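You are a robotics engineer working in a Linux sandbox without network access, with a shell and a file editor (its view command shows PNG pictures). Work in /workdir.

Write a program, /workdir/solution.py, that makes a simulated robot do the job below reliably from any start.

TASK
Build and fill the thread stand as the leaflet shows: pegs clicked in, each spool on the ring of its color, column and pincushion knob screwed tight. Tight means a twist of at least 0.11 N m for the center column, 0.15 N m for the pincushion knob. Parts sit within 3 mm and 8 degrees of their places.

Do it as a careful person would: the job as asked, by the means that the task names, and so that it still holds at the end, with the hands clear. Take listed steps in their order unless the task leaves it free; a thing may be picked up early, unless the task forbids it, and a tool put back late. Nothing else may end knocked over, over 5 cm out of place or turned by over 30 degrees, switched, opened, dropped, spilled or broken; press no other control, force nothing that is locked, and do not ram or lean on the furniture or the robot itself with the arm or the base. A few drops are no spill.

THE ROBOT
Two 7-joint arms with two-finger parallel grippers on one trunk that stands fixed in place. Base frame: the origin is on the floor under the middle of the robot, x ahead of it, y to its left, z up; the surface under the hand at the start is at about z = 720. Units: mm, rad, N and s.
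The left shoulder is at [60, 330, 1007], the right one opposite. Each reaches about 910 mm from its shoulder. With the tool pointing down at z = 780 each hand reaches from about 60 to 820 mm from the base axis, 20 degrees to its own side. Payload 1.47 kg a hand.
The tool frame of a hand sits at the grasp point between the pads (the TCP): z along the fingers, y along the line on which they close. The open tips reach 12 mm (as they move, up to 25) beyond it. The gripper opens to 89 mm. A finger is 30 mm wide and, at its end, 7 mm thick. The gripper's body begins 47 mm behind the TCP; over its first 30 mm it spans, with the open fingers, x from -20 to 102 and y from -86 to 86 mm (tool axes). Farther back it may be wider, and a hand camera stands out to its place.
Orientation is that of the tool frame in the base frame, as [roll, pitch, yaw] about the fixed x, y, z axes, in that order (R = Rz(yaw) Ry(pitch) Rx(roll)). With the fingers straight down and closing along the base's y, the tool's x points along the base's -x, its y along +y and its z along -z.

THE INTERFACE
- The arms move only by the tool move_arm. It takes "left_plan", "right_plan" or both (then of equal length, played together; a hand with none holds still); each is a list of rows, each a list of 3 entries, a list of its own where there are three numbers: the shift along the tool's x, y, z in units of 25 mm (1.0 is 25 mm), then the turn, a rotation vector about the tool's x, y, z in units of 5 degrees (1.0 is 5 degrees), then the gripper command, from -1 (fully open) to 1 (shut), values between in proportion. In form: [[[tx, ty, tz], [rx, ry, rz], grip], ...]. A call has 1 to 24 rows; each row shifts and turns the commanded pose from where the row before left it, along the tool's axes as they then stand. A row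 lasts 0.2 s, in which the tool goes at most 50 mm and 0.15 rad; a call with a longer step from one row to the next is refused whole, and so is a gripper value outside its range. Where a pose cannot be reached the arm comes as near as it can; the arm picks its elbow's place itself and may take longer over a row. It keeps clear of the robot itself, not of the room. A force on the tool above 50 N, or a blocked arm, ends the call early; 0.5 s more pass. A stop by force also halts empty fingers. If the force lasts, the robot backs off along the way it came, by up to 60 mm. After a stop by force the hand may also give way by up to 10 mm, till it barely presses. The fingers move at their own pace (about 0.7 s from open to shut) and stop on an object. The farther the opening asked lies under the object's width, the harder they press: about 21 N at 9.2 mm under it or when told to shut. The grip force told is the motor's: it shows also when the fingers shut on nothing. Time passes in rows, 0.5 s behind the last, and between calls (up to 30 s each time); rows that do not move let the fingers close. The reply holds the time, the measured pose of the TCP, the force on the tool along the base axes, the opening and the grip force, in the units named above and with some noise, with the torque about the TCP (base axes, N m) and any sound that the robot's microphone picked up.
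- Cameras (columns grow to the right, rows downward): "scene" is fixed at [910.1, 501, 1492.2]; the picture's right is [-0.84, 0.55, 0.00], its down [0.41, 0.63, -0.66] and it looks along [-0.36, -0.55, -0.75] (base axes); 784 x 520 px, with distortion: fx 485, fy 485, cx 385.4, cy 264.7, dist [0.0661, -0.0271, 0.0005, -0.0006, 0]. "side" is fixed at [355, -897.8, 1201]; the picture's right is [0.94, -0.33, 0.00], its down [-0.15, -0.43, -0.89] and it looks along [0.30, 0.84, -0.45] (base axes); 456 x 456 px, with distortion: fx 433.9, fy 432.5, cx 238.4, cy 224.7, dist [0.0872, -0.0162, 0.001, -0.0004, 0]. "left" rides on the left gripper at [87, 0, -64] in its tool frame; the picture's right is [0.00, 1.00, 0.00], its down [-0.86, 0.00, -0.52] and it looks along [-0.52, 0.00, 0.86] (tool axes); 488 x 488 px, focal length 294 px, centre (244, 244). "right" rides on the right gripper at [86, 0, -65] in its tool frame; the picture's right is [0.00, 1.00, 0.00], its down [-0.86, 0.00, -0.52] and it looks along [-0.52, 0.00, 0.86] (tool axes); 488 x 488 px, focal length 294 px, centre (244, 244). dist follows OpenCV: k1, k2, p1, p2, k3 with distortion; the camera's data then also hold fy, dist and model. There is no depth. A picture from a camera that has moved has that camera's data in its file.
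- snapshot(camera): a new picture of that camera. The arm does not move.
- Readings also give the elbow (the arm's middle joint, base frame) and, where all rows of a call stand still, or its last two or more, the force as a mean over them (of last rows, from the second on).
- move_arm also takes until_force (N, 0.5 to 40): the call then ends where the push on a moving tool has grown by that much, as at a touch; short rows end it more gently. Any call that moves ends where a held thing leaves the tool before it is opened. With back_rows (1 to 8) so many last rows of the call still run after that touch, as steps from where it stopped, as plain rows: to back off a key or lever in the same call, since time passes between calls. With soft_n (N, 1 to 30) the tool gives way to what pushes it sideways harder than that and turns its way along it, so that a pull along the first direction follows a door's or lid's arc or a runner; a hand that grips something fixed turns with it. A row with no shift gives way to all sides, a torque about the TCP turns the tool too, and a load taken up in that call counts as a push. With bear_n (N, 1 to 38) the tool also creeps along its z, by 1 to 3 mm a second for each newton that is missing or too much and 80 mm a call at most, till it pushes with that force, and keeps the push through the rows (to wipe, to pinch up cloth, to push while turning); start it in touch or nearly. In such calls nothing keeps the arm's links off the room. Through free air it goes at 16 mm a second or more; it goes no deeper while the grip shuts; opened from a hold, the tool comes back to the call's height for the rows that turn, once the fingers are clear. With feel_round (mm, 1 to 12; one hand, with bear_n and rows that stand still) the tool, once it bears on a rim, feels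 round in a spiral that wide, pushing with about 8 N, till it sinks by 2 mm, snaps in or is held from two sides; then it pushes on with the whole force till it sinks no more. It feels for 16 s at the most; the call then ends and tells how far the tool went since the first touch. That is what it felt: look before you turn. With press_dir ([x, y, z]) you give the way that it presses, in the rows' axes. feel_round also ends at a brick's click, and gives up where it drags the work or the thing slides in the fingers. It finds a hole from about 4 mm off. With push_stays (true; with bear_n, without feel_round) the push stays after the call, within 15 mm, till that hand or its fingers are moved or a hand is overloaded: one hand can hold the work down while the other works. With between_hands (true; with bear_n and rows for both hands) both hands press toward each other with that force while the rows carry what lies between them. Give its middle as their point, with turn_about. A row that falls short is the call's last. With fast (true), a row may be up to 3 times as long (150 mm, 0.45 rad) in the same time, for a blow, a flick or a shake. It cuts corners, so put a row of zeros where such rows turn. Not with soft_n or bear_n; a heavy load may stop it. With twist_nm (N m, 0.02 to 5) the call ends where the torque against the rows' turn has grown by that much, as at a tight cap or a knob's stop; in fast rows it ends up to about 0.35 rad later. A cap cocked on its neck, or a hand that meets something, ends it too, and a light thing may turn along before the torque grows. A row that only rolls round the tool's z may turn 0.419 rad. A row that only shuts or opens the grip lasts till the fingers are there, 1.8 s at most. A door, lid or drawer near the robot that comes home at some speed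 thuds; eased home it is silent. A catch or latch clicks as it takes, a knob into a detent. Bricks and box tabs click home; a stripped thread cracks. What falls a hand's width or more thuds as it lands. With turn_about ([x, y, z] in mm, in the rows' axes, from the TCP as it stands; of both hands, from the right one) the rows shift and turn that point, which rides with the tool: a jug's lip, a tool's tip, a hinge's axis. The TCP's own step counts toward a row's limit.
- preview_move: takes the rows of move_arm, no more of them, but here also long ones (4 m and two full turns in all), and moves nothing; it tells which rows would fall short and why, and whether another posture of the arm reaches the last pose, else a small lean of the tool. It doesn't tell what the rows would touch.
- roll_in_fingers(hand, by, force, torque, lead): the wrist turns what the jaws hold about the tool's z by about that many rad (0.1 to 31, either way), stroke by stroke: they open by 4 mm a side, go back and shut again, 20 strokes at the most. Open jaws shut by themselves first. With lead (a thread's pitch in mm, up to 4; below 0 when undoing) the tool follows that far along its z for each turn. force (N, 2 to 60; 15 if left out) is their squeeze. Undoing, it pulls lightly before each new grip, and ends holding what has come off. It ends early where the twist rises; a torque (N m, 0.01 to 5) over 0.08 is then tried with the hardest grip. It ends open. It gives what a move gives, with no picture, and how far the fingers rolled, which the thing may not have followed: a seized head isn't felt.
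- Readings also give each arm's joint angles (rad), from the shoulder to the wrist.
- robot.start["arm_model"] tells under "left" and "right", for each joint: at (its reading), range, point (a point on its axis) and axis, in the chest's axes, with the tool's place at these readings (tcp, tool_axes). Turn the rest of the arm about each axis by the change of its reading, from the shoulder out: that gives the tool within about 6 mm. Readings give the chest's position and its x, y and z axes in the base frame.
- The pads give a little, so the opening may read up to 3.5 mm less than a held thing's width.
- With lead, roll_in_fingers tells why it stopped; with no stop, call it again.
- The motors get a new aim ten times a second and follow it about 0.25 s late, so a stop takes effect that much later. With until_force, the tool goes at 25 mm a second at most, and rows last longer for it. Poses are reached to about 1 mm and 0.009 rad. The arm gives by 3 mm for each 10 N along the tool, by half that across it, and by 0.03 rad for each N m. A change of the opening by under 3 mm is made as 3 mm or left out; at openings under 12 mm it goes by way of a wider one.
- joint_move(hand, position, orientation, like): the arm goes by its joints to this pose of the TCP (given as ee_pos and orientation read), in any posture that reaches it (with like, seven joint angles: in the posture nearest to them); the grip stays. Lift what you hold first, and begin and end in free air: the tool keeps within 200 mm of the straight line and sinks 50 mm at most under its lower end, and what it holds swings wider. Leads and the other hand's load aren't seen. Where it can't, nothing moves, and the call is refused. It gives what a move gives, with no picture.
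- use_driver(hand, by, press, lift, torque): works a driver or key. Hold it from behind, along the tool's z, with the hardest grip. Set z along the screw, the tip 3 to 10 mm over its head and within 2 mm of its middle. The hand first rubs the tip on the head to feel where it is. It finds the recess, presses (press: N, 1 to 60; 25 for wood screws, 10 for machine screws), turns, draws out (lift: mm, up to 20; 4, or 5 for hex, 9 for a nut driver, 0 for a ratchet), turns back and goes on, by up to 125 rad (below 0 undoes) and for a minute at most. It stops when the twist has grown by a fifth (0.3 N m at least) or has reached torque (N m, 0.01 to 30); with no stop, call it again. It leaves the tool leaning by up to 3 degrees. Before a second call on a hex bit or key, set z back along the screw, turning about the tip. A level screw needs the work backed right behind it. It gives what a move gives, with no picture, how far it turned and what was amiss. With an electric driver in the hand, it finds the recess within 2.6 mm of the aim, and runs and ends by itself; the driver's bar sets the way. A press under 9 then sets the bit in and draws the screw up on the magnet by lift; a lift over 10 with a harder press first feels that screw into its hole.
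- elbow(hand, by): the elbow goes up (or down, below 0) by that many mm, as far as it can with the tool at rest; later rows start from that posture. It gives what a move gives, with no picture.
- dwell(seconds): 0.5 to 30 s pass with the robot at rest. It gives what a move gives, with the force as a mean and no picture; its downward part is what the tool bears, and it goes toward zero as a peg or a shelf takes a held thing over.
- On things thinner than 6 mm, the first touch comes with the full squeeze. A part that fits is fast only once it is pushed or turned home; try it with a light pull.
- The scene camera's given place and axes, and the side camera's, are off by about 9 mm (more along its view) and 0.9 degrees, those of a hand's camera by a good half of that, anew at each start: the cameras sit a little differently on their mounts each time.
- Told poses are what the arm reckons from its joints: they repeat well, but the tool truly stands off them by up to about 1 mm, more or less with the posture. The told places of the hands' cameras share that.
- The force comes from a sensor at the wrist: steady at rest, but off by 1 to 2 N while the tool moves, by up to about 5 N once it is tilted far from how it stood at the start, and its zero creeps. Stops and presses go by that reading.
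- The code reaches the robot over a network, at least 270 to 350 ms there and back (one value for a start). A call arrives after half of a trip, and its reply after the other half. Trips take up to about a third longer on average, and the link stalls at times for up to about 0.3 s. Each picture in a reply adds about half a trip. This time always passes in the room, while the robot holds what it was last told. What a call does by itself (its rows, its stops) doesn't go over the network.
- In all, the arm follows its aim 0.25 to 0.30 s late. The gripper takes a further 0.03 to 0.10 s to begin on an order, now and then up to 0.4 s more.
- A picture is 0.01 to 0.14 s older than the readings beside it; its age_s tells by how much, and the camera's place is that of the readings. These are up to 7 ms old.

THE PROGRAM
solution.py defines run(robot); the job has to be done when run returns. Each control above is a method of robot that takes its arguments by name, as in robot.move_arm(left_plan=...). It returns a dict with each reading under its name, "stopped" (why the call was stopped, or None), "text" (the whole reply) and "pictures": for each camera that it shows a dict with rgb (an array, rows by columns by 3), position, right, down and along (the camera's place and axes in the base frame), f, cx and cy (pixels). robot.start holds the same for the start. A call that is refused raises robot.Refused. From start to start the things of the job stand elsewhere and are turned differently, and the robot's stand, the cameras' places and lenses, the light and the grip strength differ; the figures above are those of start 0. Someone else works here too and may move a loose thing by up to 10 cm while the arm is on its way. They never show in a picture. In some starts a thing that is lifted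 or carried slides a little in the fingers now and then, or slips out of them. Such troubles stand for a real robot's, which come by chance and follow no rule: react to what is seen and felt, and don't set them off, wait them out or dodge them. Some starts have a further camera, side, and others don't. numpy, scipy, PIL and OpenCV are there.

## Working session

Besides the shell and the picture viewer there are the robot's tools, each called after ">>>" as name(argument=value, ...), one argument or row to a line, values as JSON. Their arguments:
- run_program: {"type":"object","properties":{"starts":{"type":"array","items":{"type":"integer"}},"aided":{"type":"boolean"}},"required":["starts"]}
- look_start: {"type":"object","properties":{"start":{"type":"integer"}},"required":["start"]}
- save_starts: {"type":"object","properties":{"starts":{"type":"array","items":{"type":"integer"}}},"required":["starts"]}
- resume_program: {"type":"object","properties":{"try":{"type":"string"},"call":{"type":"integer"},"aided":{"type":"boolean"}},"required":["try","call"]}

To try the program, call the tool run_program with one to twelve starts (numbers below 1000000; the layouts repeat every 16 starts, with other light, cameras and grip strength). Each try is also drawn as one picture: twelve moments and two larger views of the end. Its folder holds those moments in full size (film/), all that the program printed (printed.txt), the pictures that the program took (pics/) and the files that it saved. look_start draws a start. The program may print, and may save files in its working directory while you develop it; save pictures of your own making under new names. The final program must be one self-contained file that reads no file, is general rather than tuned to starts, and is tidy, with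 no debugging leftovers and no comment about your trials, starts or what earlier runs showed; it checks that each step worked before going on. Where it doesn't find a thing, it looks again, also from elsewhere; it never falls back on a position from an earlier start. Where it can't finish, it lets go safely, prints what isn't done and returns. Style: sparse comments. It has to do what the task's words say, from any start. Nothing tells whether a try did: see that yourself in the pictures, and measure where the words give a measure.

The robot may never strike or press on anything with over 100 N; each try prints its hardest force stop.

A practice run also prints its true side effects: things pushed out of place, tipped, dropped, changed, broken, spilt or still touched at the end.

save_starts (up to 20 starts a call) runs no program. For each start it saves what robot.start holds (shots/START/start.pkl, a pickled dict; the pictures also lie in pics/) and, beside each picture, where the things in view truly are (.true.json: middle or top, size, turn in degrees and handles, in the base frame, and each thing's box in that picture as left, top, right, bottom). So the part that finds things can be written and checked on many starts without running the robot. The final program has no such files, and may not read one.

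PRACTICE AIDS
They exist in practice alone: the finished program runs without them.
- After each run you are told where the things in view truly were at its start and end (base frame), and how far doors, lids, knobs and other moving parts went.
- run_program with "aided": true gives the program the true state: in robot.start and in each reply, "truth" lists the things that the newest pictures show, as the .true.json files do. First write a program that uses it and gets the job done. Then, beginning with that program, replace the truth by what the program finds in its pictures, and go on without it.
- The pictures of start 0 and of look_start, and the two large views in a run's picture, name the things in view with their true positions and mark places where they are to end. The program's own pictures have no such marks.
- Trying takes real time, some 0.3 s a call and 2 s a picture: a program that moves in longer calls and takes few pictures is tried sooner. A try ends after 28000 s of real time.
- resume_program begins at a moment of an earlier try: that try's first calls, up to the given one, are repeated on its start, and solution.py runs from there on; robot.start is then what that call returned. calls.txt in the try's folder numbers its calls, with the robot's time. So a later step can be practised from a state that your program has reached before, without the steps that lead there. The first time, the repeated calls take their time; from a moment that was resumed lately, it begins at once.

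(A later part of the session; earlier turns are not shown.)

>>> run_program(
  starts=[17,21,28,23,26,22],
)

```text
start 17: the program ran to its end; ended at 144 s after 88 calls; force stops 0; side effects: none; picture: runs/010_start17/film.png
truly, at the start (base frame, mm): red wooden spool middle [498.0, -309.0, 748.0], turned 119.0 degrees; orange wooden spool middle [480.0, 169.0, 748.0], turned -145.0 degrees; yellow wooden spool middle [559.0, 378.0, 748.0], turned 81.0 degrees; green wooden spool middle [614.0, -421.0, 748.0], turned 78.0 degrees; blue wooden spool middle [703.0, -338.0, 748.0], turned -71.0 degrees; purple wooden spool middle [604.0, 159.0, 748.0], turned 51.0 degrees; bobbin tier middle [859.0, 288.0, 731.0], turned 163.0 degrees; wound bobbin middle [468.0, 277.0, 729.0], turned -44.0 degrees; wound bobbin middle [535.0, 300.0, 732.0], turned -144.0 degrees; wound bobbin middle [637.0, -360.0, 732.0], turned -102.0 degrees; wound bobbin middle [606.0, -316.0, 732.0], turned -87.0 degrees; center column middle [809.0, -233.0, 732.0], turned 168.0 degrees; spool peg middle [550.0, 135.0, 759.0], turned 180.0 degrees; spool peg middle [550.0, -165.0, 759.0], turned 180.0 degrees; spool peg middle [550.0, 185.0, 759.0], turned 180.0 degrees; spool peg middle [550.0, -215.0, 759.0], turned 180.0 degrees
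truly, at the end (base frame, mm): red wooden spool middle [498.0, -309.0, 748.0], turned 119.0 degrees; orange wooden spool middle [480.0, 169.0, 748.0], turned -145.0 degrees; yellow wooden spool middle [559.0, 378.0, 748.0], turned 81.0 degrees; green wooden spool middle [614.0, -421.0, 748.0], turned 78.0 degrees; blue wooden spool middle [703.0, -338.0, 748.0], turned -71.0 degrees; purple wooden spool middle [604.0, 159.0, 748.0], turned 51.0 degrees; bobbin tier middle [859.0, 288.0, 731.0], turned 163.0 degrees; wound bobbin middle [468.0, 277.0, 729.0], turned -44.0 degrees; wound bobbin middle [535.0, 300.0, 732.0], turned -144.0 degrees; wound bobbin middle [637.0, -360.0, 732.0], turned -102.0 degrees; wound bobbin middle [606.0, -316.0, 732.0], turned -87.0 degrees; center column middle [809.0, -233.0, 732.0], turned 168.0 degrees; spool peg middle [550.0, 135.0, 759.0], turned 180.0 degrees; spool peg middle [550.0, -165.0, 759.0], turned 180.0 degrees; spool peg middle [550.0, 185.0, 759.0], turned 180.0 degrees; spool peg middle [550.0, -215.0, 759.0], turned 180.0 degrees

start 21: the program ran to its end; ended at 146 s after 88 calls; force stops 0; side effects: none; picture: runs/010_start21/film.png
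truly, at the start (base frame, mm): red wooden spool middle [562.0, -345.0, 748.0], turned 80.0 degrees; orange wooden spool middle [537.0, 163.0, 748.0], turned 93.0 degrees; yellow wooden spool middle [735.0, 290.0, 748.0], turned -132.0 degrees; green wooden spool middle [511.0, -46.0, 745.0], turned 109.0 degrees; blue wooden spool middle [642.0, -306.0, 748.0], turned -98.0 degrees; purple wooden spool middle [679.0, 123.0, 748.0], turned 144.0 degrees; bobbin tier middle [765.0, 175.0, 737.0], turned -90.0 degrees; wound bobbin middle [560.0, 328.0, 732.0], turned 147.0 degrees; wound bobbin middle [605.0, 301.0, 732.0], turned 119.0 degrees; wound bobbin middle [731.0, -336.0, 732.0], turned 103.0 degrees; wound bobbin middle [711.0, -376.0, 732.0], turned -23.0 degrees; center column middle [853.0, -62.0, 732.0], turned 157.0 degrees; spool peg middle [600.0, 135.0, 759.0], turned 180.0 degrees; spool peg middle [600.0, -165.0, 759.0], turned 180.0 degrees; spool peg middle [600.0, 185.0, 759.0], turned 180.0 degrees; spool peg middle [600.0, -215.0, 759.0], turned 180.0 degrees
truly, at the end (base frame, mm): red wooden spool middle [562.0, -345.0, 748.0], turned 80.0 degrees; orange wooden spool middle [537.0, 163.0, 748.0], turned 93.0 degrees; yellow wooden spool middle [735.0, 290.0, 748.0], turned -132.0 degrees; green wooden spool middle [511.0, -46.0, 745.0], turned 109.0 degrees; blue wooden spool middle [642.0, -306.0, 748.0], turned -98.0 degrees; purple wooden spool middle [679.0, 123.0, 748.0], turned 144.0 degrees; bobbin tier middle [765.0, 175.0, 737.0], turned -90.0 degrees; wound bobbin middle [731.0, -336.0, 732.0], turned 103.0 degrees; wound bobbin middle [711.0, -376.0, 732.0], turned -23.0 degrees; center column middle [853.0, -62.0,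 732.0], turned 157.0 degrees; spool peg middle [600.0, 135.0, 759.0], turned 180.0 degrees; spool peg middle [600.0, -165.0, 759.0], turned 180.0 degrees; spool peg middle [600.0, 185.0, 759.0], turned 180.0 degrees; spool peg middle [600.0, -215.0, 759.0], turned 180.0 degrees; spool peg middle [600.0, 235.0, 759.0], turned 180.0 degrees; spool peg middle [600.0, -265.0, 759.0], turned 180.0 degrees

start 28: the program ran to its end; ended at 148 s after 88 calls; force stops 0; side effects: none; picture: runs/010_start28/film.png
truly, at the start (base frame, mm): red wooden spool middle [479.0, -238.0, 748.0], turned 131.0 degrees; orange wooden spool middle [594.0, -183.0, 748.0], turned 4.0 degrees; yellow wooden spool middle [651.0, 319.0, 748.0], turned 16.0 degrees; green wooden spool middle [641.0, -444.0, 748.0], turned 146.0 degrees; blue wooden spool middle [636.0, -337.0, 748.0], turned 167.0 degrees; purple wooden spool middle [440.0, 90.0, 735.0], turned -87.0 degrees; bobbin tier middle [681.0, 149.0, 737.0], turned 140.0 degrees; wound bobbin middle [558.0, 332.0, 732.0], turned 32.0 degrees; wound bobbin middle [736.0, 367.0, 732.0], turned -127.0 degrees; wound bobbin middle [696.0, -310.0, 732.0], turned 41.0 degrees; wound bobbin middle [588.0, -359.0, 732.0], turned 148.0 degrees; center column middle [795.0, -291.0, 734.0], turned 68.0 degrees; spool peg middle [550.0, 135.0, 759.0], turned 180.0 degrees; spool peg middle [550.0, -165.0, 759.0], turned 180.0 degrees; spool peg middle [550.0, 185.0, 759.0], turned 180.0 degrees; spool peg middle [550.0, -215.0, 759.0], turned 180.0 degrees
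truly, at the end (base frame, mm): red wooden spool middle [479.0, -238.0, 748.0], turned 131.0 degrees; orange wooden spool middle [594.0, -183.0, 748.0], turned 4.0 degrees; yellow wooden spool middle [651.0, 319.0, 748.0], turned 16.0 degrees; green wooden spool middle [641.0, -444.0, 748.0], turned 146.0 degrees; blue wooden spool middle [636.0, -337.0, 748.0], turned 167.0 degrees; purple wooden spool middle [440.0, 90.0, 735.0], turned -87.0 degrees; bobbin tier middle [681.0, 149.0, 737.0], turned 140.0 degrees; wound bobbin middle [558.0, 332.0, 732.0], turned 32.0 degrees; wound bobbin middle [736.0, 367.0, 732.0], turned -127.0 degrees; wound bobbin middle [696.0, -310.0, 732.0], turned 41.0 degrees; wound bobbin middle [588.0, -359.0, 732.0], turned 148.0 degrees; center column middle [795.0, -291.0, 734.0], turned 68.0 degrees; spool peg middle [550.0, 135.0, 759.0], turned 180.0 degrees; spool peg middle [550.0, -165.0, 759.0], turned 180.0 degrees; spool peg middle [550.0, 185.0, 759.0], turned 180.0 degrees; spool peg middle [550.0, -215.0, 759.0], turned 180.0 degrees

start 23: the program ran to its end; ended at 144 s after 88 calls; force stops 0; side effects: none; picture: runs/010_start23/film.png
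truly, at the start (base frame, mm): red wooden spool middle [550.0, -228.0, 748.0], turned -4.0 degrees; orange wooden spool middle [645.0, 183.0, 748.0], turned 168.0 degrees; yellow wooden spool middle [590.0, 348.0, 748.0], turned -93.0 degrees; green wooden spool middle [646.0, -380.0, 748.0], turned -162.0 degrees; blue wooden spool middle [740.0, -256.0, 748.0], turned -61.0 degrees; purple wooden spool middle [654.0, 247.0, 748.0], turned -54.0 degrees; bobbin tier middle [792.0, 240.0, 737.0], turned 93.0 degrees; wound bobbin middle [789.0, 343.0, 732.0], turned 8.0 degrees; wound bobbin middle [596.0, 414.0, 732.0], turned 98.0 degrees; wound bobbin middle [667.0, -314.0, 732.0], turned 158.0 degrees; wound bobbin middle [706.0, -314.0, 732.0], turned -19.0 degrees; center column middle [741.0, -140.0, 738.0], turned -157.0 degrees; spool peg middle [600.0, 185.0, 759.0], turned 180.0 degrees; spool peg middle [600.0, -115.0, 759.0], turned 180.0 degrees; spool peg middle [600.0, 235.0, 759.0], turned 180.0 degrees; spool peg middle [600.0, -165.0, 759.0], turned 180.0 degrees
truly, at the end (base frame, mm): red wooden spool middle [550.0, -228.0, 748.0], turned -4.0 degrees; orange wooden spool middle [645.0, 183.0, 748.0], turned 168.0 degrees; yellow wooden spool middle [590.0, 348.0, 748.0], turned -93.0 degrees; green wooden spool middle [646.0, -380.0, 748.0], turned -162.0 degrees; blue wooden spool middle [740.0, -256.0, 748.0], turned -61.0 degrees; purple wooden spool middle [654.0, 247.0, 748.0], turned -54.0 degrees; bobbin tier middle [792.0, 240.0, 737.0], turned 93.0 degrees; wound bobbin middle [789.0, 343.0, 732.0], turned 8.0 degrees; wound bobbin middle [596.0, 414.0, 732.0], turned 98.0 degrees; wound bobbin middle [667.0, -314.0, 732.0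], turned 158.0 degrees; wound bobbin middle [706.0, -314.0, 732.0], turned -19.0 degrees; center column middle [741.0, -140.0, 738.0], turned -157.0 degrees; spool peg middle [600.0, 185.0, 759.0], turned 180.0 degrees; spool peg middle [600.0, -115.0, 759.0], turned 180.0 degrees; spool peg middle [600.0, 235.0, 759.0], turned 180.0 degrees; spool peg middle [600.0, -165.0, 759.0], turned 180.0 degrees

start 26: the program ran to its end; ended at 140 s after 88 calls; force stops 0; side effects: none; picture: runs/010_start26/film.png
truly, at the start (base frame, mm): red wooden spool middle [487.0, -45.0, 748.0], turned -179.0 degrees; orange wooden spool middle [609.0, 108.0, 748.0], turned 47.0 degrees; yellow wooden spool middle [743.0, 338.0, 748.0], turned 54.0 degrees; green wooden spool middle [633.0, -490.0, 735.0], turned 9.0 degrees; blue wooden spool middle [699.0, -294.0, 748.0], turned -13.0 degrees; purple wooden spool middle [461.0, 167.0, 745.0], turned 121.0 degrees; bobbin tier middle [662.0, 232.0, 737.0], turned -141.0 degrees; wound bobbin middle [537.0, 305.0, 732.0], turned -41.0 degrees; wound bobbin middle [628.0, 344.0, 732.0], turned -172.0 degrees; wound bobbin middle [588.0, -333.0, 732.0], turned -15.0 degrees; wound bobbin middle [648.0, -327.0, 732.0], turned -99.0 degrees; center column middle [764.0, -301.0, 737.0], turned -113.0 degrees; spool peg middle [550.0, 135.0, 759.0], turned 180.0 degrees; spool peg middle [550.0, -165.0, 759.0], turned 180.0 degrees; spool peg middle [550.0, 185.0, 759.0], turned 180.0 degrees; spool peg middle [550.0, -215.0, 759.0], turned 180.0 degrees
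truly, at the end (base frame, mm): red wooden spool middle [487.0, -45.0, 748.0], turned -179.0 degrees; orange wooden spool middle [609.0, 108.0, 748.0], turned 47.0 degrees; yellow wooden spool middle [743.0, 338.0, 748.0], turned 54.0 degrees; green wooden spool middle [633.0, -490.0, 735.0], turned 9.0 degrees; blue wooden spool middle [699.0, -294.0, 748.0], turned -13.0 degrees; purple wooden spool middle [461.0, 167.0, 745.0], turned 121.0 degrees; bobbin tier middle [662.0, 232.0, 737.0], turned -141.0 degrees; wound bobbin middle [537.0, 305.0, 732.0], turned -41.0 degrees; wound bobbin middle [628.0, 344.0, 732.0], turned -172.0 degrees; wound bobbin middle [588.0, -333.0, 732.0], turned -15.0 degrees; wound bobbin middle [648.0, -327.0, 732.0], turned -99.0 degrees; center column middle [764.0, -301.0, 737.0], turned -113.0 degrees; spool peg middle [550.0, 135.0, 759.0], turned 180.0 degrees; spool peg middle [550.0, -165.0, 759.0], turned 180.0 degrees; spool peg middle [550.0, 185.0, 759.0], turned 180.0 degrees; spool peg middle [550.0, -215.0, 759.0], turned 180.0 degrees

start 22: the program ran to its end; ended at 146 s after 88 calls; force stops 0; side effects: none; picture: runs/010_start22/film.png
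truly, at the start (base frame, mm): red wooden spool middle [563.0, -409.0, 748.0], turned -84.0 degrees; orange wooden spool middle [497.0, -180.0, 748.0], turned 121.0 degrees; yellow wooden spool middle [732.0, 326.0, 748.0], turned -72.0 degrees; green wooden spool middle [634.0, -305.0, 748.0], turned -69.0 degrees; blue wooden spool middle [630.0, -365.0, 748.0], turned -90.0 degrees; purple wooden spool middle [603.0, 93.0, 748.0], turned -45.0 degrees; bobbin tier middle [715.0, 125.0, 737.0], turned -90.0 degrees; wound bobbin middle [740.0, 202.0, 732.0], turned -161.0 degrees; wound bobbin middle [489.0, 208.0, 732.0], turned -162.0 degrees; wound bobbin middle [703.0, -339.0, 732.0], turned -153.0 degrees; wound bobbin middle [663.0, -414.0, 732.0], turned 25.0 degrees; center column middle [761.0, -385.0, 738.0], turned -64.0 degrees; spool peg middle [550.0, 85.0, 759.0], turned 180.0 degrees; spool peg middle [550.0, -215.0, 759.0], turned 180.0 degrees; spool peg middle [550.0, 135.0, 759.0], turned 180.0 degrees; spool peg middle [550.0, -265.0, 759.0], turned 180.0 degrees
truly, at the end (base frame, mm): red wooden spool middle [563.0, -409.0, 748.0], turned -84.0 degrees; orange wooden spool middle [497.0, -180.0, 748.0], turned 121.0 degrees; yellow wooden spool middle [732.0, 326.0, 748.0], turned -72.0 degrees; green wooden spool middle [634.0, -305.0, 748.0], turned -69.0 degrees; blue wooden spool middle [630.0, -365.0, 748.0], turned -90.0 degrees; purple wooden spool middle [603.0, 93.0, 748.0], turned -45.0 degrees; bobbin tier middle [715.0, 125.0, 737.0], turned -90.0 degrees; wound bobbin middle [740.0, 202.0, 732.0], turned -161.0 degrees; wound bobbin middle [489.0, 208.0, 732.0], turned -162.0 degrees; wound bobbin middle [703.0, -339.0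, 732.0], turned -153.0 degrees; wound bobbin middle [663.0, -414.0, 732.0], turned 25.0 degrees; center column middle [761.0, -385.0, 738.0], turned -64.0 degrees; spool peg middle [550.0, 85.0, 759.0], turned 180.0 degrees; spool peg middle [550.0, -215.0, 759.0], turned 180.0 degrees; spool peg middle [550.0, 135.0, 759.0], turned 180.0 degrees; spool peg middle [550.0, -265.0, 759.0], turned 180.0 degrees
```

```bash
cd /workdir; ls; wc -l src/*.py; cat src/a_head.py src/b_models.py
```

```text
dev
pics
runs
shots
solution.py
src
start0
tmp
   85 src/a_head.py
  124 src/b_models.py
  224 src/c_view.py
  297 src/d_world.py
  206 src/e_arm.py
  223 src/f_plan.py
  600 src/g_job.py
   26 src/z_dbg.py
 1785 total
"""Builds and fills the thread stand with two arms, guided by the hand cameras and by touch."""
import copy
import itertools
import re
from contextlib import suppress
from dataclasses import dataclass

import cv2
import numpy as np
from scipy.optimize import least_squares
from scipy.spatial.transform import Rotation

UP = np.array([0.0, 0.0, 1.0])
DOWN = np.diag([-1.0, 1.0, -1.0])


def rot(vector):
    return cv2.Rodrigues(np.array(vector, float))[0]


def unit(v):
    return v / np.maximum(np.linalg.norm(v, axis=-1, keepdims=True), 1e-9)


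def wrap(angle, period=2 * np.pi):
    return (angle + period / 2) % period - period / 2


def heading(angle):
    return np.array([np.cos(angle), np.sin(angle), 0.0])


def swing(a, b):
    """Shortest rotation vector that takes the direction a to b."""
    normal = np.array([a[1] * b[2] - a[2] * b[1], a[2] * b[0] - a[0] * b[2], a[0] * b[1] - a[1] * b[0]])
    sine = np.sqrt(normal @ normal)
    return normal * np.arctan2(sine, a @ b) / max(sine, 1e-12)


def between(a, b):
    return np.arccos(min(max(a @ b, -1.0), 1.0))


@dataclass
class Pose:
    p: np.ndarray
    R: np.ndarray

    def __call__(self, points):
        return np.asarray(points, float) @ self.R.T + self.p

    def __matmul__(self, other):
        return Pose(self(other.p), self.R @ other.R)

    def inverse(self):
        return Pose(-self.p @ self.R, self.R.T)

    def local(self, points):
        return (points - self.p) @ self.R

    def shifted(self, by):
        return Pose(self.p + by, self.R)

    def turned(self, vector, about):
        Q = rot(vector)
        return Pose(about + Q @ (self.p - about), Q @ self.R)

    @property
    def axis(self):
        return self.R[:, 2]

    @property
    def tilt(self):
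        return between(self.axis, UP)

    @property
    def yaw(self):
        x = rot(swing(self.axis, UP)) @ self.R[:, 0]
        return np.arctan2(x[1], x[0])


def standing(p, yaw=0.0):
    return Pose(np.array(p, float), rot(UP * yaw))


# ---------------------------------------------------------------- the parts

COLORS = ["yellow", "orange", "red", "purple", "blue", "green"]


class Solid:
    """A turned shape. The profile runs (radius, height, material from there on) from its underside to its top."""

    def __init__(self, profile, at=(0.0, 0.0), smooth=()):
        self.r, self.h = np.array([node[:2] for node in profile], float).T
        self.materials = [node[2] for node in profile]
        self.at = np.array([*at, 0.0])
        self.smooth = smooth

    def radius(self, h):
        return np.interp(h, self.h + 1e-6 * np.arange(len(self.h)), self.r, left=-1, right=-1)

    def contains(self, points, margin):
        q = points - self.at
        rho, h = np.hypot(q[..., 0], q[..., 1]), q[..., 2]
        return rho < np.minimum(self.radius(h - margin), self.radius(h + margin)) - margin

    def stretches(self):
        for i in range(len(self.r) - 1):
            dr, dh = self.r[i + 1] - self.r[i], self.h[i + 1] - self.h[i]
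            yield self.r[i], self.h[i], dr, dh, np.hypot(dr, dh), self.materials[i]

    def ring(self, r, h, angles):
        return self.at + np.stack(np.broadcast_arrays(r * np.cos(angles), r * np.sin(angles), h), -1)

    def core(self):
        h = np.linspace(self.h[0], self.h[-1], 9)[1:-1, None]
        return self.ring(0.6 * self.radius(h), h, np.arange(6)).reshape(-1, 3)

    def outline(self, eye, step):
        """Points and tangents of the rims and silhouettes, as seen from the eye."""
        x, y, z = eye - self.at
        for i in np.flatnonzero(self.r):
            angles = np.linspace(0, 2 * np.pi, max(10, int(6.3 * self.r[i] / step)), endpoint=False)
            if i in self.smooth:
                out = x * np.cos(angles) + y * np.sin(angles) - self.r[i]
                facing = np.outer(np.diff(self.h)[i - 1:i + 1], out).T - np.diff(self.r)[i - 1:i + 1] * (z - self.h[i])
                angles = angles[facing.prod(1) < 0]
            yield self.ring(self.r[i], self.h[i], angles), self.ring(1, 0, angles + np.pi / 2) - self.at
        for r, h, dr, dh, length, _ in self.stretches():
            cosine = (r + dr * (z - h) / dh) / max(np.hypot(x, y), 1e-6) if dh else 2
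            if abs(cosine) < 1 and length > 2:
                count = max(1, int(length / step))
                t = (np.arange(count) + 0.5) / count
                for angle in np.arctan2(y, x) + np.array([-1, 1]) * np.arccos(cosine):
                    along = (dr * heading(angle) + dh * UP) / length
                    yield self.ring(r + t * dr, h + t * dh, angle), np.tile(along, (count, 1))

    def skin(self, step):
        """Points, normals and materials all over the surface."""
        for r, h, dr, dh, length, material in self.stretches():
            count = max(1, round(length / step))
            for t in (np.arange(count) + 0.5) / count:
                angles = np.linspace(0, 2 * np.pi, max(6, int(6.3 * (r + t * dr) / step)), endpoint=False)
                normals = (self.ring(dh, -dr, angles + t) - self.at) / length
                yield self.ring(r + t * dr, h + t * dh, angles + t), normals, [material] * len(angles)


class Model:
    def __init__(self, kind, *solids, color=None, step=3.0):
        self.kind, self.solids, self.color, self.step = kind, solids, color, step
        self.height = max(s.h.max() for s in solids)
        self.radius = solids[0].r.max()
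        self.middle = UP * self.height / 2
        self.size = np.hypot(self.radius, self.height / 2)
        points, normals, materials = zip(*(piece for s in solids for piece in s.skin(step)))
        self.points, self.normals = np.vstack(points), np.vstack(normals)
        self.materials = np.concatenate(materials)
        angles = np.linspace(0, 2 * np.pi, 24, endpoint=False)
        self.hull = np.vstack([s.ring(r, h, angles) for s in solids for r, h in zip(s.r, s.h)] + [self.points])
        self.cloud = self.hull[np.unique(np.round(self.hull / (1.4 * step)), axis=0, return_index=True)[1]]

    def hides(self, points, eye):
        """Whether the model stands between the eye and each point, all in its own frame."""
        rays = unit(eye - points)
        reach = np.linalg.norm(points - self.middle, axis=1).max() + self.size
        depths = np.r_[0.8, 1.6, np.arange(2.5, min(reach, 200), 2.5)]
        probes = points[:, None] + rays[:, None] * depths[:, None]
        return np.any([s.contains(probes, 0.15).any(1) for s in self.solids if s.h[-1] > s.h[0]], 0)

    def outline(self, eye, step):
        points, tangents = map(np.vstack, zip(*(piece for s in self.solids for piece in s.outline(eye, step))))
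        seen = ~self.hides(points, eye)
        return points[seen], tangents[seen]


BASE_HEIGHT, STUD_TOP, RING_PITCH, RING_RADIUS, PEG_DEPTH = 16.0, 28.0, 62.0, 19.3, 12.0
COLUMN_SHOULDER, DISC, HUB_TOP, PIN_TOP, PIN_PITCH = 66.0, 5.8, 18.0, 22.0, 34.0
RINGS = {color: RING_PITCH * heading(i * np.pi / 3) + BASE_HEIGHT * UP for i, color in enumerate(COLORS)}
PINS = [PIN_PITCH * heading(i * np.pi / 2) + DISC * UP for i in range(4)]

BASE = Model(
    "base",
    Solid([(0, 0, None), (85.7, 0, None), (85.9, 13, None), (83, BASE_HEIGHT, "wood"), (0, BASE_HEIGHT, None)]),
    *[Solid([(RING_RADIUS, BASE_HEIGHT, color), (3.6, BASE_HEIGHT, None)], at=at[:2]) for color, at in RINGS.items()],
    step=6.0)
COLUMN = Model("column", Solid(
    [(3, 0, "walnut"), (12.8, 0, "walnut"), (12.8, 14.3, "walnut"), (10.8, 19.8, "walnut"), (12, 25.5, "walnut"),
     (12, 65, "walnut"), (11, COLUMN_SHOULDER, "walnut"), (3, COLUMN_SHOULDER, "grey"), (3, 92.5, "grey"),
     (2, 94, None), (0, 94, None)], smooth=(2, 3, 4, 5, 8)))
PEG_TOP = [(3.5, 65.3, "wood"), (2.8, 66, "wood"), (0, 66, None)]
PEG = Model("peg", Solid([(0, 0, "wood"), (2.8, 0, "wood"), (3.5, 0.7, "wood"), *PEG_TOP]), step=2.5)
HOLDER = Model("holder", Solid([(0, 0, "mat"), (12, 0, "mat"), (12, 15, "mat"), (4, 15, None)]))
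RACKED_PEG = Model("peg", Solid([(0, 0, None), (12, 0, "mat"), (12, 15, "mat"), (3.5, 15, "wood"), *PEG_TOP]), step=2.5)
SPOOLS = {color: Model("spool", Solid(
    [(4.1, 0, "wood"), (15, 0, "wood"), (15, 2.8, "wood"), (13.9, 2.8, color), (13.9, 41.2, "wood"),
     (15, 41.2, "wood"), (15, 44, "wood"), (4.1, 44, None)]), color=color) for color in COLORS}
TIER = Model(
    "tier",
    Solid([(3.5, 0, "wood"), (45.8, 0, "wood"), (45.8, DISC, "wood"), (11.9, DISC, "wood"), (11.9, HUB_TOP, "wood"),
           (3.5, HUB_TOP, None)]),
    *[Solid([(2.5, DISC, None), (2.5, PIN_TOP, "grey"), (0, PIN_TOP, None)], at=at[:2]) for at in PINS],
    step=4.0)
BOBBIN = Model("bobbin", Solid([(3, 0, "grey"), (10.3, 0, "grey"), (10.3, 11.5, "grey"), (3, 11.5, None)]), step=2.0)
KNOB = Model("knob", Solid(
    [(3, 0, "walnut"), (11, 0, "walnut"), (16, 11.5, "pink"), (20.5, 17, "pink"), (21.3, 23, "pink"),
     (19.3, 31.5, "pink"), (10.3, 38.3, "pink"), (0, 40, None)], smooth=(3, 4, 5, 6)))
```

```bash
cd /workdir; cat src/c_view.py
```

```text
# ---------------------------------------------------------------- the gripper's shape

def tip_reach(width):
    return np.sqrt(55 ** 2 - (width / 2 - 8.8) ** 2) - 29.6


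def finger_boxes(width):
    """Low and high corners, in the tool frame, of boxes that enclose the fingers and their links."""
    inner, tip = width / 2, tip_reach(width)
    one = [([-15, inner, tip - 18], [15, inner + 7.5, tip]),
           ([-15, inner, tip - 40], [15, inner + 13, tip - 18]),
           ([-16, inner, tip - 52], [16, inner + 27, tip - 40]),
           ([-20, inner, -95], [20, inner + 42, tip - 52])]
    mirrored = [([lo[0], -hi[1], lo[2]], [hi[0], -lo[1], hi[2]]) for lo, hi in one]
    return np.array(one + mirrored, float)


BODY_BOXES = np.array([([-20, -45, -77], [20, 45, -47]),
                       ([20, -46, -110], [103, 46, -47]),
                       ([-45, -62, -290], [50, 62, -77])], float)


def corners(boxes):
    return boxes[:, list(itertools.product((0, 1), repeat=3)), [0, 1, 2]]


# ---------------------------------------------------------------- pictures

# Each material is a line of (red/green, blue/green, brightness), as logarithms and relative to the mat.
MATERIALS = {
    "mat": [(0, 0, 0.5), (0.06, 0.02, -1.0)],
    "wood": [(0.59, 0.01, 0.9), (0.72, -0.27, -0.2)],
    "walnut": [(0.76, 0, 0.2), (0.9, -0.18, -0.6)],
    "grey": [(0.52, 0.15, 1.2), (0.49, 0.18, -0.4)],
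    "black": [(0.5, 0.18, -0.9), (0.5, 0.18, -2.6)],
    "pink": [(0.76, 0.3, 0.9), (1.02, 0.3, 0)],
    "yellow": [(0.58, -0.44, 0.8), (0.68, -1.14, -0.3)],
    "orange": [(0.88, -0.32, 0.6), (1.22, -0.86, -0.4)],
    "red": [(1.2, 0.15, 0.4), (1.75, 0.08, -0.9)],
    "purple": [(0.7, 0.6, 0.5), (0.92, 0.87, -0.8)],
    "blue": [(0.22, 0.5, 0.5), (-0.1, 0.76, -0.7)],
    "green": [(0.14, -0.11, 0.5), (-0.25, -0.44, -0.6)],
}
LABEL = {name: i for i, name in enumerate(MATERIALS)}
UNSEEN = len(LABEL)
EDGE_BINS = 8


def shades(rgb):
    logs = np.log(cv2.GaussianBlur(rgb.astype(np.float32), (0, 0), 0.7) + 6)
    return np.dstack([logs[..., 0] - logs[..., 1], logs[..., 2] - logs[..., 1], logs.mean(-1)])


def mat_shade(images):
    shade = np.vstack([shades(rgb)[::4, ::4].reshape(-1, 3) for rgb in images])
    greenish = (shade[:, 0] < -0.25) & (shade[:, 1] < 0.05) & (shade[:, 1] > shade[:, 0])
    return np.median(shade[greenish], 0) if greenish.sum() > 200 else None


def classify(rgb, white):
    weights = np.float32([1, 1, 0.22])
    shade = (shades(rgb) - np.float32(white)) * weights
    distances = []
    for start, end in np.float32(list(MATERIALS.values())) * weights:
        offset, line = shade - start, end - start
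        along = np.clip(offset @ line / (line @ line), 0, 1)
        distances.append(((offset - along[..., None] * line) ** 2).sum(-1))
    return np.argmin(distances, 0).astype(np.uint8)


class View:
    """One picture of a hand camera, with its materials and edges."""

    def __init__(self, picture, tool, width, mount, white):
        self.rgb, self.tool, self.width = picture["rgb"], tool, width
        self.f, self.centre = picture["f"], np.array([picture["cx"], picture["cy"]])
        self.limit = np.array(self.rgb.shape[1::-1]) - 1
        u, _, vt = np.linalg.svd(np.array([picture["right"], picture["down"], picture["along"]], float).T)
        self.told = Pose(np.array(picture["position"], float), u @ vt)
        self.correct(mount)
        self.smooth = cv2.GaussianBlur(np.sqrt(self.rgb.astype(np.float32) + 8), (0, 0), 0.7)
        self.labels = classify(self.rgb, white)
        self.labels[[0, -1]] = self.labels[:, [0, -1]] = UNSEEN
        for box in corners(finger_boxes(width)):
            box[:, 2] = np.maximum(box[:, 2], -50)
            outline = cv2.convexHull(self.project(tool(box)).round().astype(np.int32))
            cv2.fillConvexPoly(self.labels, outline, UNSEEN)
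            cv2.polylines(self.labels, [outline], True, UNSEEN, 7)
        gx, gy = (cv2.Sobel(self.smooth, cv2.CV_32F, *order) / 8 for order in ((1, 0), (0, 1)))
        straight, diagonal = (gx * gx - gy * gy).sum(-1), 2 * (gx * gy).sum(-1)
        self.ridges = np.empty((EDGE_BINS, *straight.shape), np.uint8)
        for i, angle in enumerate(np.arange(EDGE_BINS) * 2 * np.pi / EDGE_BINS):
            power = np.maximum(np.cos(angle) * straight + np.sin(angle) * diagonal, 0)
            self.ridges[i] = 255 * cv2.GaussianBlur(power / (power + 0.04), (0, 0), 0.8)

    def correct(self, mount):
        self.camera = self.told @ Pose(mount[:3], rot(mount[3:]))

    def from_tool(self):
        """The same view with the tool's frame in place of the base frame."""
        view = copy.copy(self)
        view.camera = self.tool.inverse() @ self.camera
        return view

    def project(self, points):
        q = self.camera.local(points)
        return q[..., :2] / np.maximum(q[..., 2:], 1) * self.f + self.centre

    def index(self, points):
        pixels = np.clip(self.project(points) + 0.5, 0, self.limit).astype(int)
        return pixels[..., 1], pixels[..., 0]

    def label(self, points):
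        return self.labels[self.index(points)]

    def shows(self, model, pose):
        """The share of the model that lies in the picture and not behind the fingers."""
        return (self.label(pose(model.points)) != UNSEEN).mean()

    def normals(self, points, tangents):
        return unit((np.cross(points - self.camera.p, tangents) @ self.camera.R)[:, :2])

    def uncovered(self, points, others):
        seen = np.ones(len(points), bool)
        middle = points.mean(0) if len(points) else self.camera.p
        sight, spread = unit(self.camera.p - middle), np.linalg.norm(points - middle, axis=1).max(initial=0)
        for model, pose in others:
            offset = pose(model.middle) - middle
            if np.linalg.norm(offset - max(offset @ sight, 0) * sight) < model.size + spread:
                seen &= ~model.hides(pose.local(points), pose.local(self.camera.p))
        return seen

    def outline(self, model, pose, others=()):
        points, tangents = model.outline(pose.local(self.camera.p), 0.75 * model.step)
        points, tangents = pose(points), tangents @ pose.R.T
        seen = self.uncovered(points, others)
        return points[seen], self.normals(points[seen], tangents[seen])

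    def surface(self, model, pose, others=()):
        eye = pose.local(self.camera.p)
        seen = ((unit(eye - model.points) * model.normals).sum(1) > 0.3) & (model.materials != None)  # noqa: E711
        seen[seen] = ~model.hides(model.points[seen], eye) if seen.any() else []
        seen[seen] = self.uncovered(pose(model.points[seen]), others)
        return pose(model.points[seen]), model.materials[seen]

    def edges(self, points, normals, reach):
        """For each point, the offset in pixels to the best edge along its normal, and that edge's weight."""
        t = np.arange(-reach - 1.5, reach + 1.6, 0.5)
        at = (self.project(points)[:, None] + t[:, None] * normals[:, None]).astype(np.float32)
        profile = cv2.remap(self.smooth, at[..., 0], at[..., 1], cv2.INTER_LINEAR, borderMode=cv2.BORDER_REPLICATE)
        slope = np.linalg.norm(profile[:, 4:] - profile[:, :-4], axis=-1)
        before, here, after = slope[:, :-2], slope[:, 1:-1], slope[:, 2:]
        merit = np.sqrt(here) * ((here >= before) & (here > after)) / (1 + (t[3:-3] / reach) ** 2)
        best = (np.arange(len(points)), merit.argmax(1))
        nudge = 0.25 * (before - after)[best] / np.minimum((before - 2 * here + after)[best], -1e-6)
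        weight = here[best] / (here[best] + 0.5) * (merit[best] > 0) * (self.label(points) != UNSEEN)
        return t[3:-3][best[1]] + np.clip(nudge, -0.3, 0.3), weight


# ---------------------------------------------------------------- finding and measuring parts

def match(model, pose, views, shifts=np.zeros((1, 3)), others=()):
    """How well the views bear out the model at each shift of the pose, from 0 to 1."""
    hits, counts = {}, {}

    def tally(key, values, seen):
        hits[key] = hits.get(key, 0) + (values * seen).sum(1)
        counts[key] = counts.get(key, 0) + seen.sum(1)

    for view in views:
        points, materials = view.surface(model, pose, others)
        for material in set(materials):
            chosen = points[materials == material]
            thinning = 1 + len(chosen) // 60
            labels = view.label(chosen[::thinning] + shifts[:, None])
            tally(material, labels == LABEL[material], (labels != UNSEEN) * thinning)
        points, normals = view.outline(model, pose, others)
        bins = np.round(np.arctan2(normals[:, 1], normals[:, 0]) * EDGE_BINS / np.pi).astype(int) % EDGE_BINS
        index = view.index(points + shifts[:, None])
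        tally("edge", view.ridges[(bins, *index)] / 255, view.labels[index] != UNSEEN)
    if len(hits) < 2:
        return np.zeros(len(shifts))
    edge = hits.pop("edge") / (counts.pop("edge") + 8)
    weights = np.sqrt(list(counts.values())) + 1e-6
    shares = [(hits[key] + 0.1) / (counts[key] + 1) for key in counts]
    return edge * np.exp((weights * np.log(shares)).sum(0) / weights.sum(0))


def refine(model, pose, views, slack, others=()):
    """Fits the outline to the edges in the views. Slack: the expected error of the pose along and about the axes."""
    prior, moved = np.diag(1 / np.square(slack)), np.zeros(6)
    for reach in (5, 4, 3, 2, 2):
        centre, rows = pose(model.middle), []
        for view in views:
            points, normals = view.outline(model, pose, others)
            if len(points):
                offsets, weights = view.edges(points, normals, reach)
                q = view.camera.local(points)
                slopes = np.c_[normals, -(normals * q[:, :2]).sum(1) / q[:, 2]] * view.f / q[:, 2:] @ view.camera.R.T
                rows.append(np.c_[slopes, np.cross(points - centre, slopes), offsets, weights * 150 / (len(points) + 30)])
        if not rows:
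            break
        rows = np.vstack(rows)
        slopes, offsets, step = rows[:, :6], rows[:, 6], np.zeros(6)
        for scale in np.array([1, 0.7, 0.5, 0.35, 0.25]) * reach:
            weighted = slopes.T * rows[:, 7] / (1 + ((slopes @ step - offsets) / scale) ** 2)
            step = np.linalg.solve(weighted @ slopes + prior, weighted @ offsets - prior @ moved)
        moved += step
        pose = pose.turned(step[3:], centre).shifted(step[:3])
    return pose


def grid(radius, step=1.0):
    line = np.arange(-round(radius / step), round(radius / step) + 1) * step
    return np.array([(x, y, 0.0) for x in line for y in line if np.hypot(x, y) <= radius + 1e-6])


def track(model, pose, views, slack, others, shifts, turns=(0,)):
    """The model's pose among the shifts and turns of a guess, and its match."""
    poses = [pose.turned(UP * turn, pose.p) for turn in turns]
    scores = np.array([match(model, turned, views, shifts, others) for turned in poses])
    turn, shift = np.unravel_index(scores.argmax(), scores.shape)
    pose = refine(model, poses[turn].shifted(shifts[shift]), views, slack, others)
    return pose, match(model, pose, views, others=others)[0]
```

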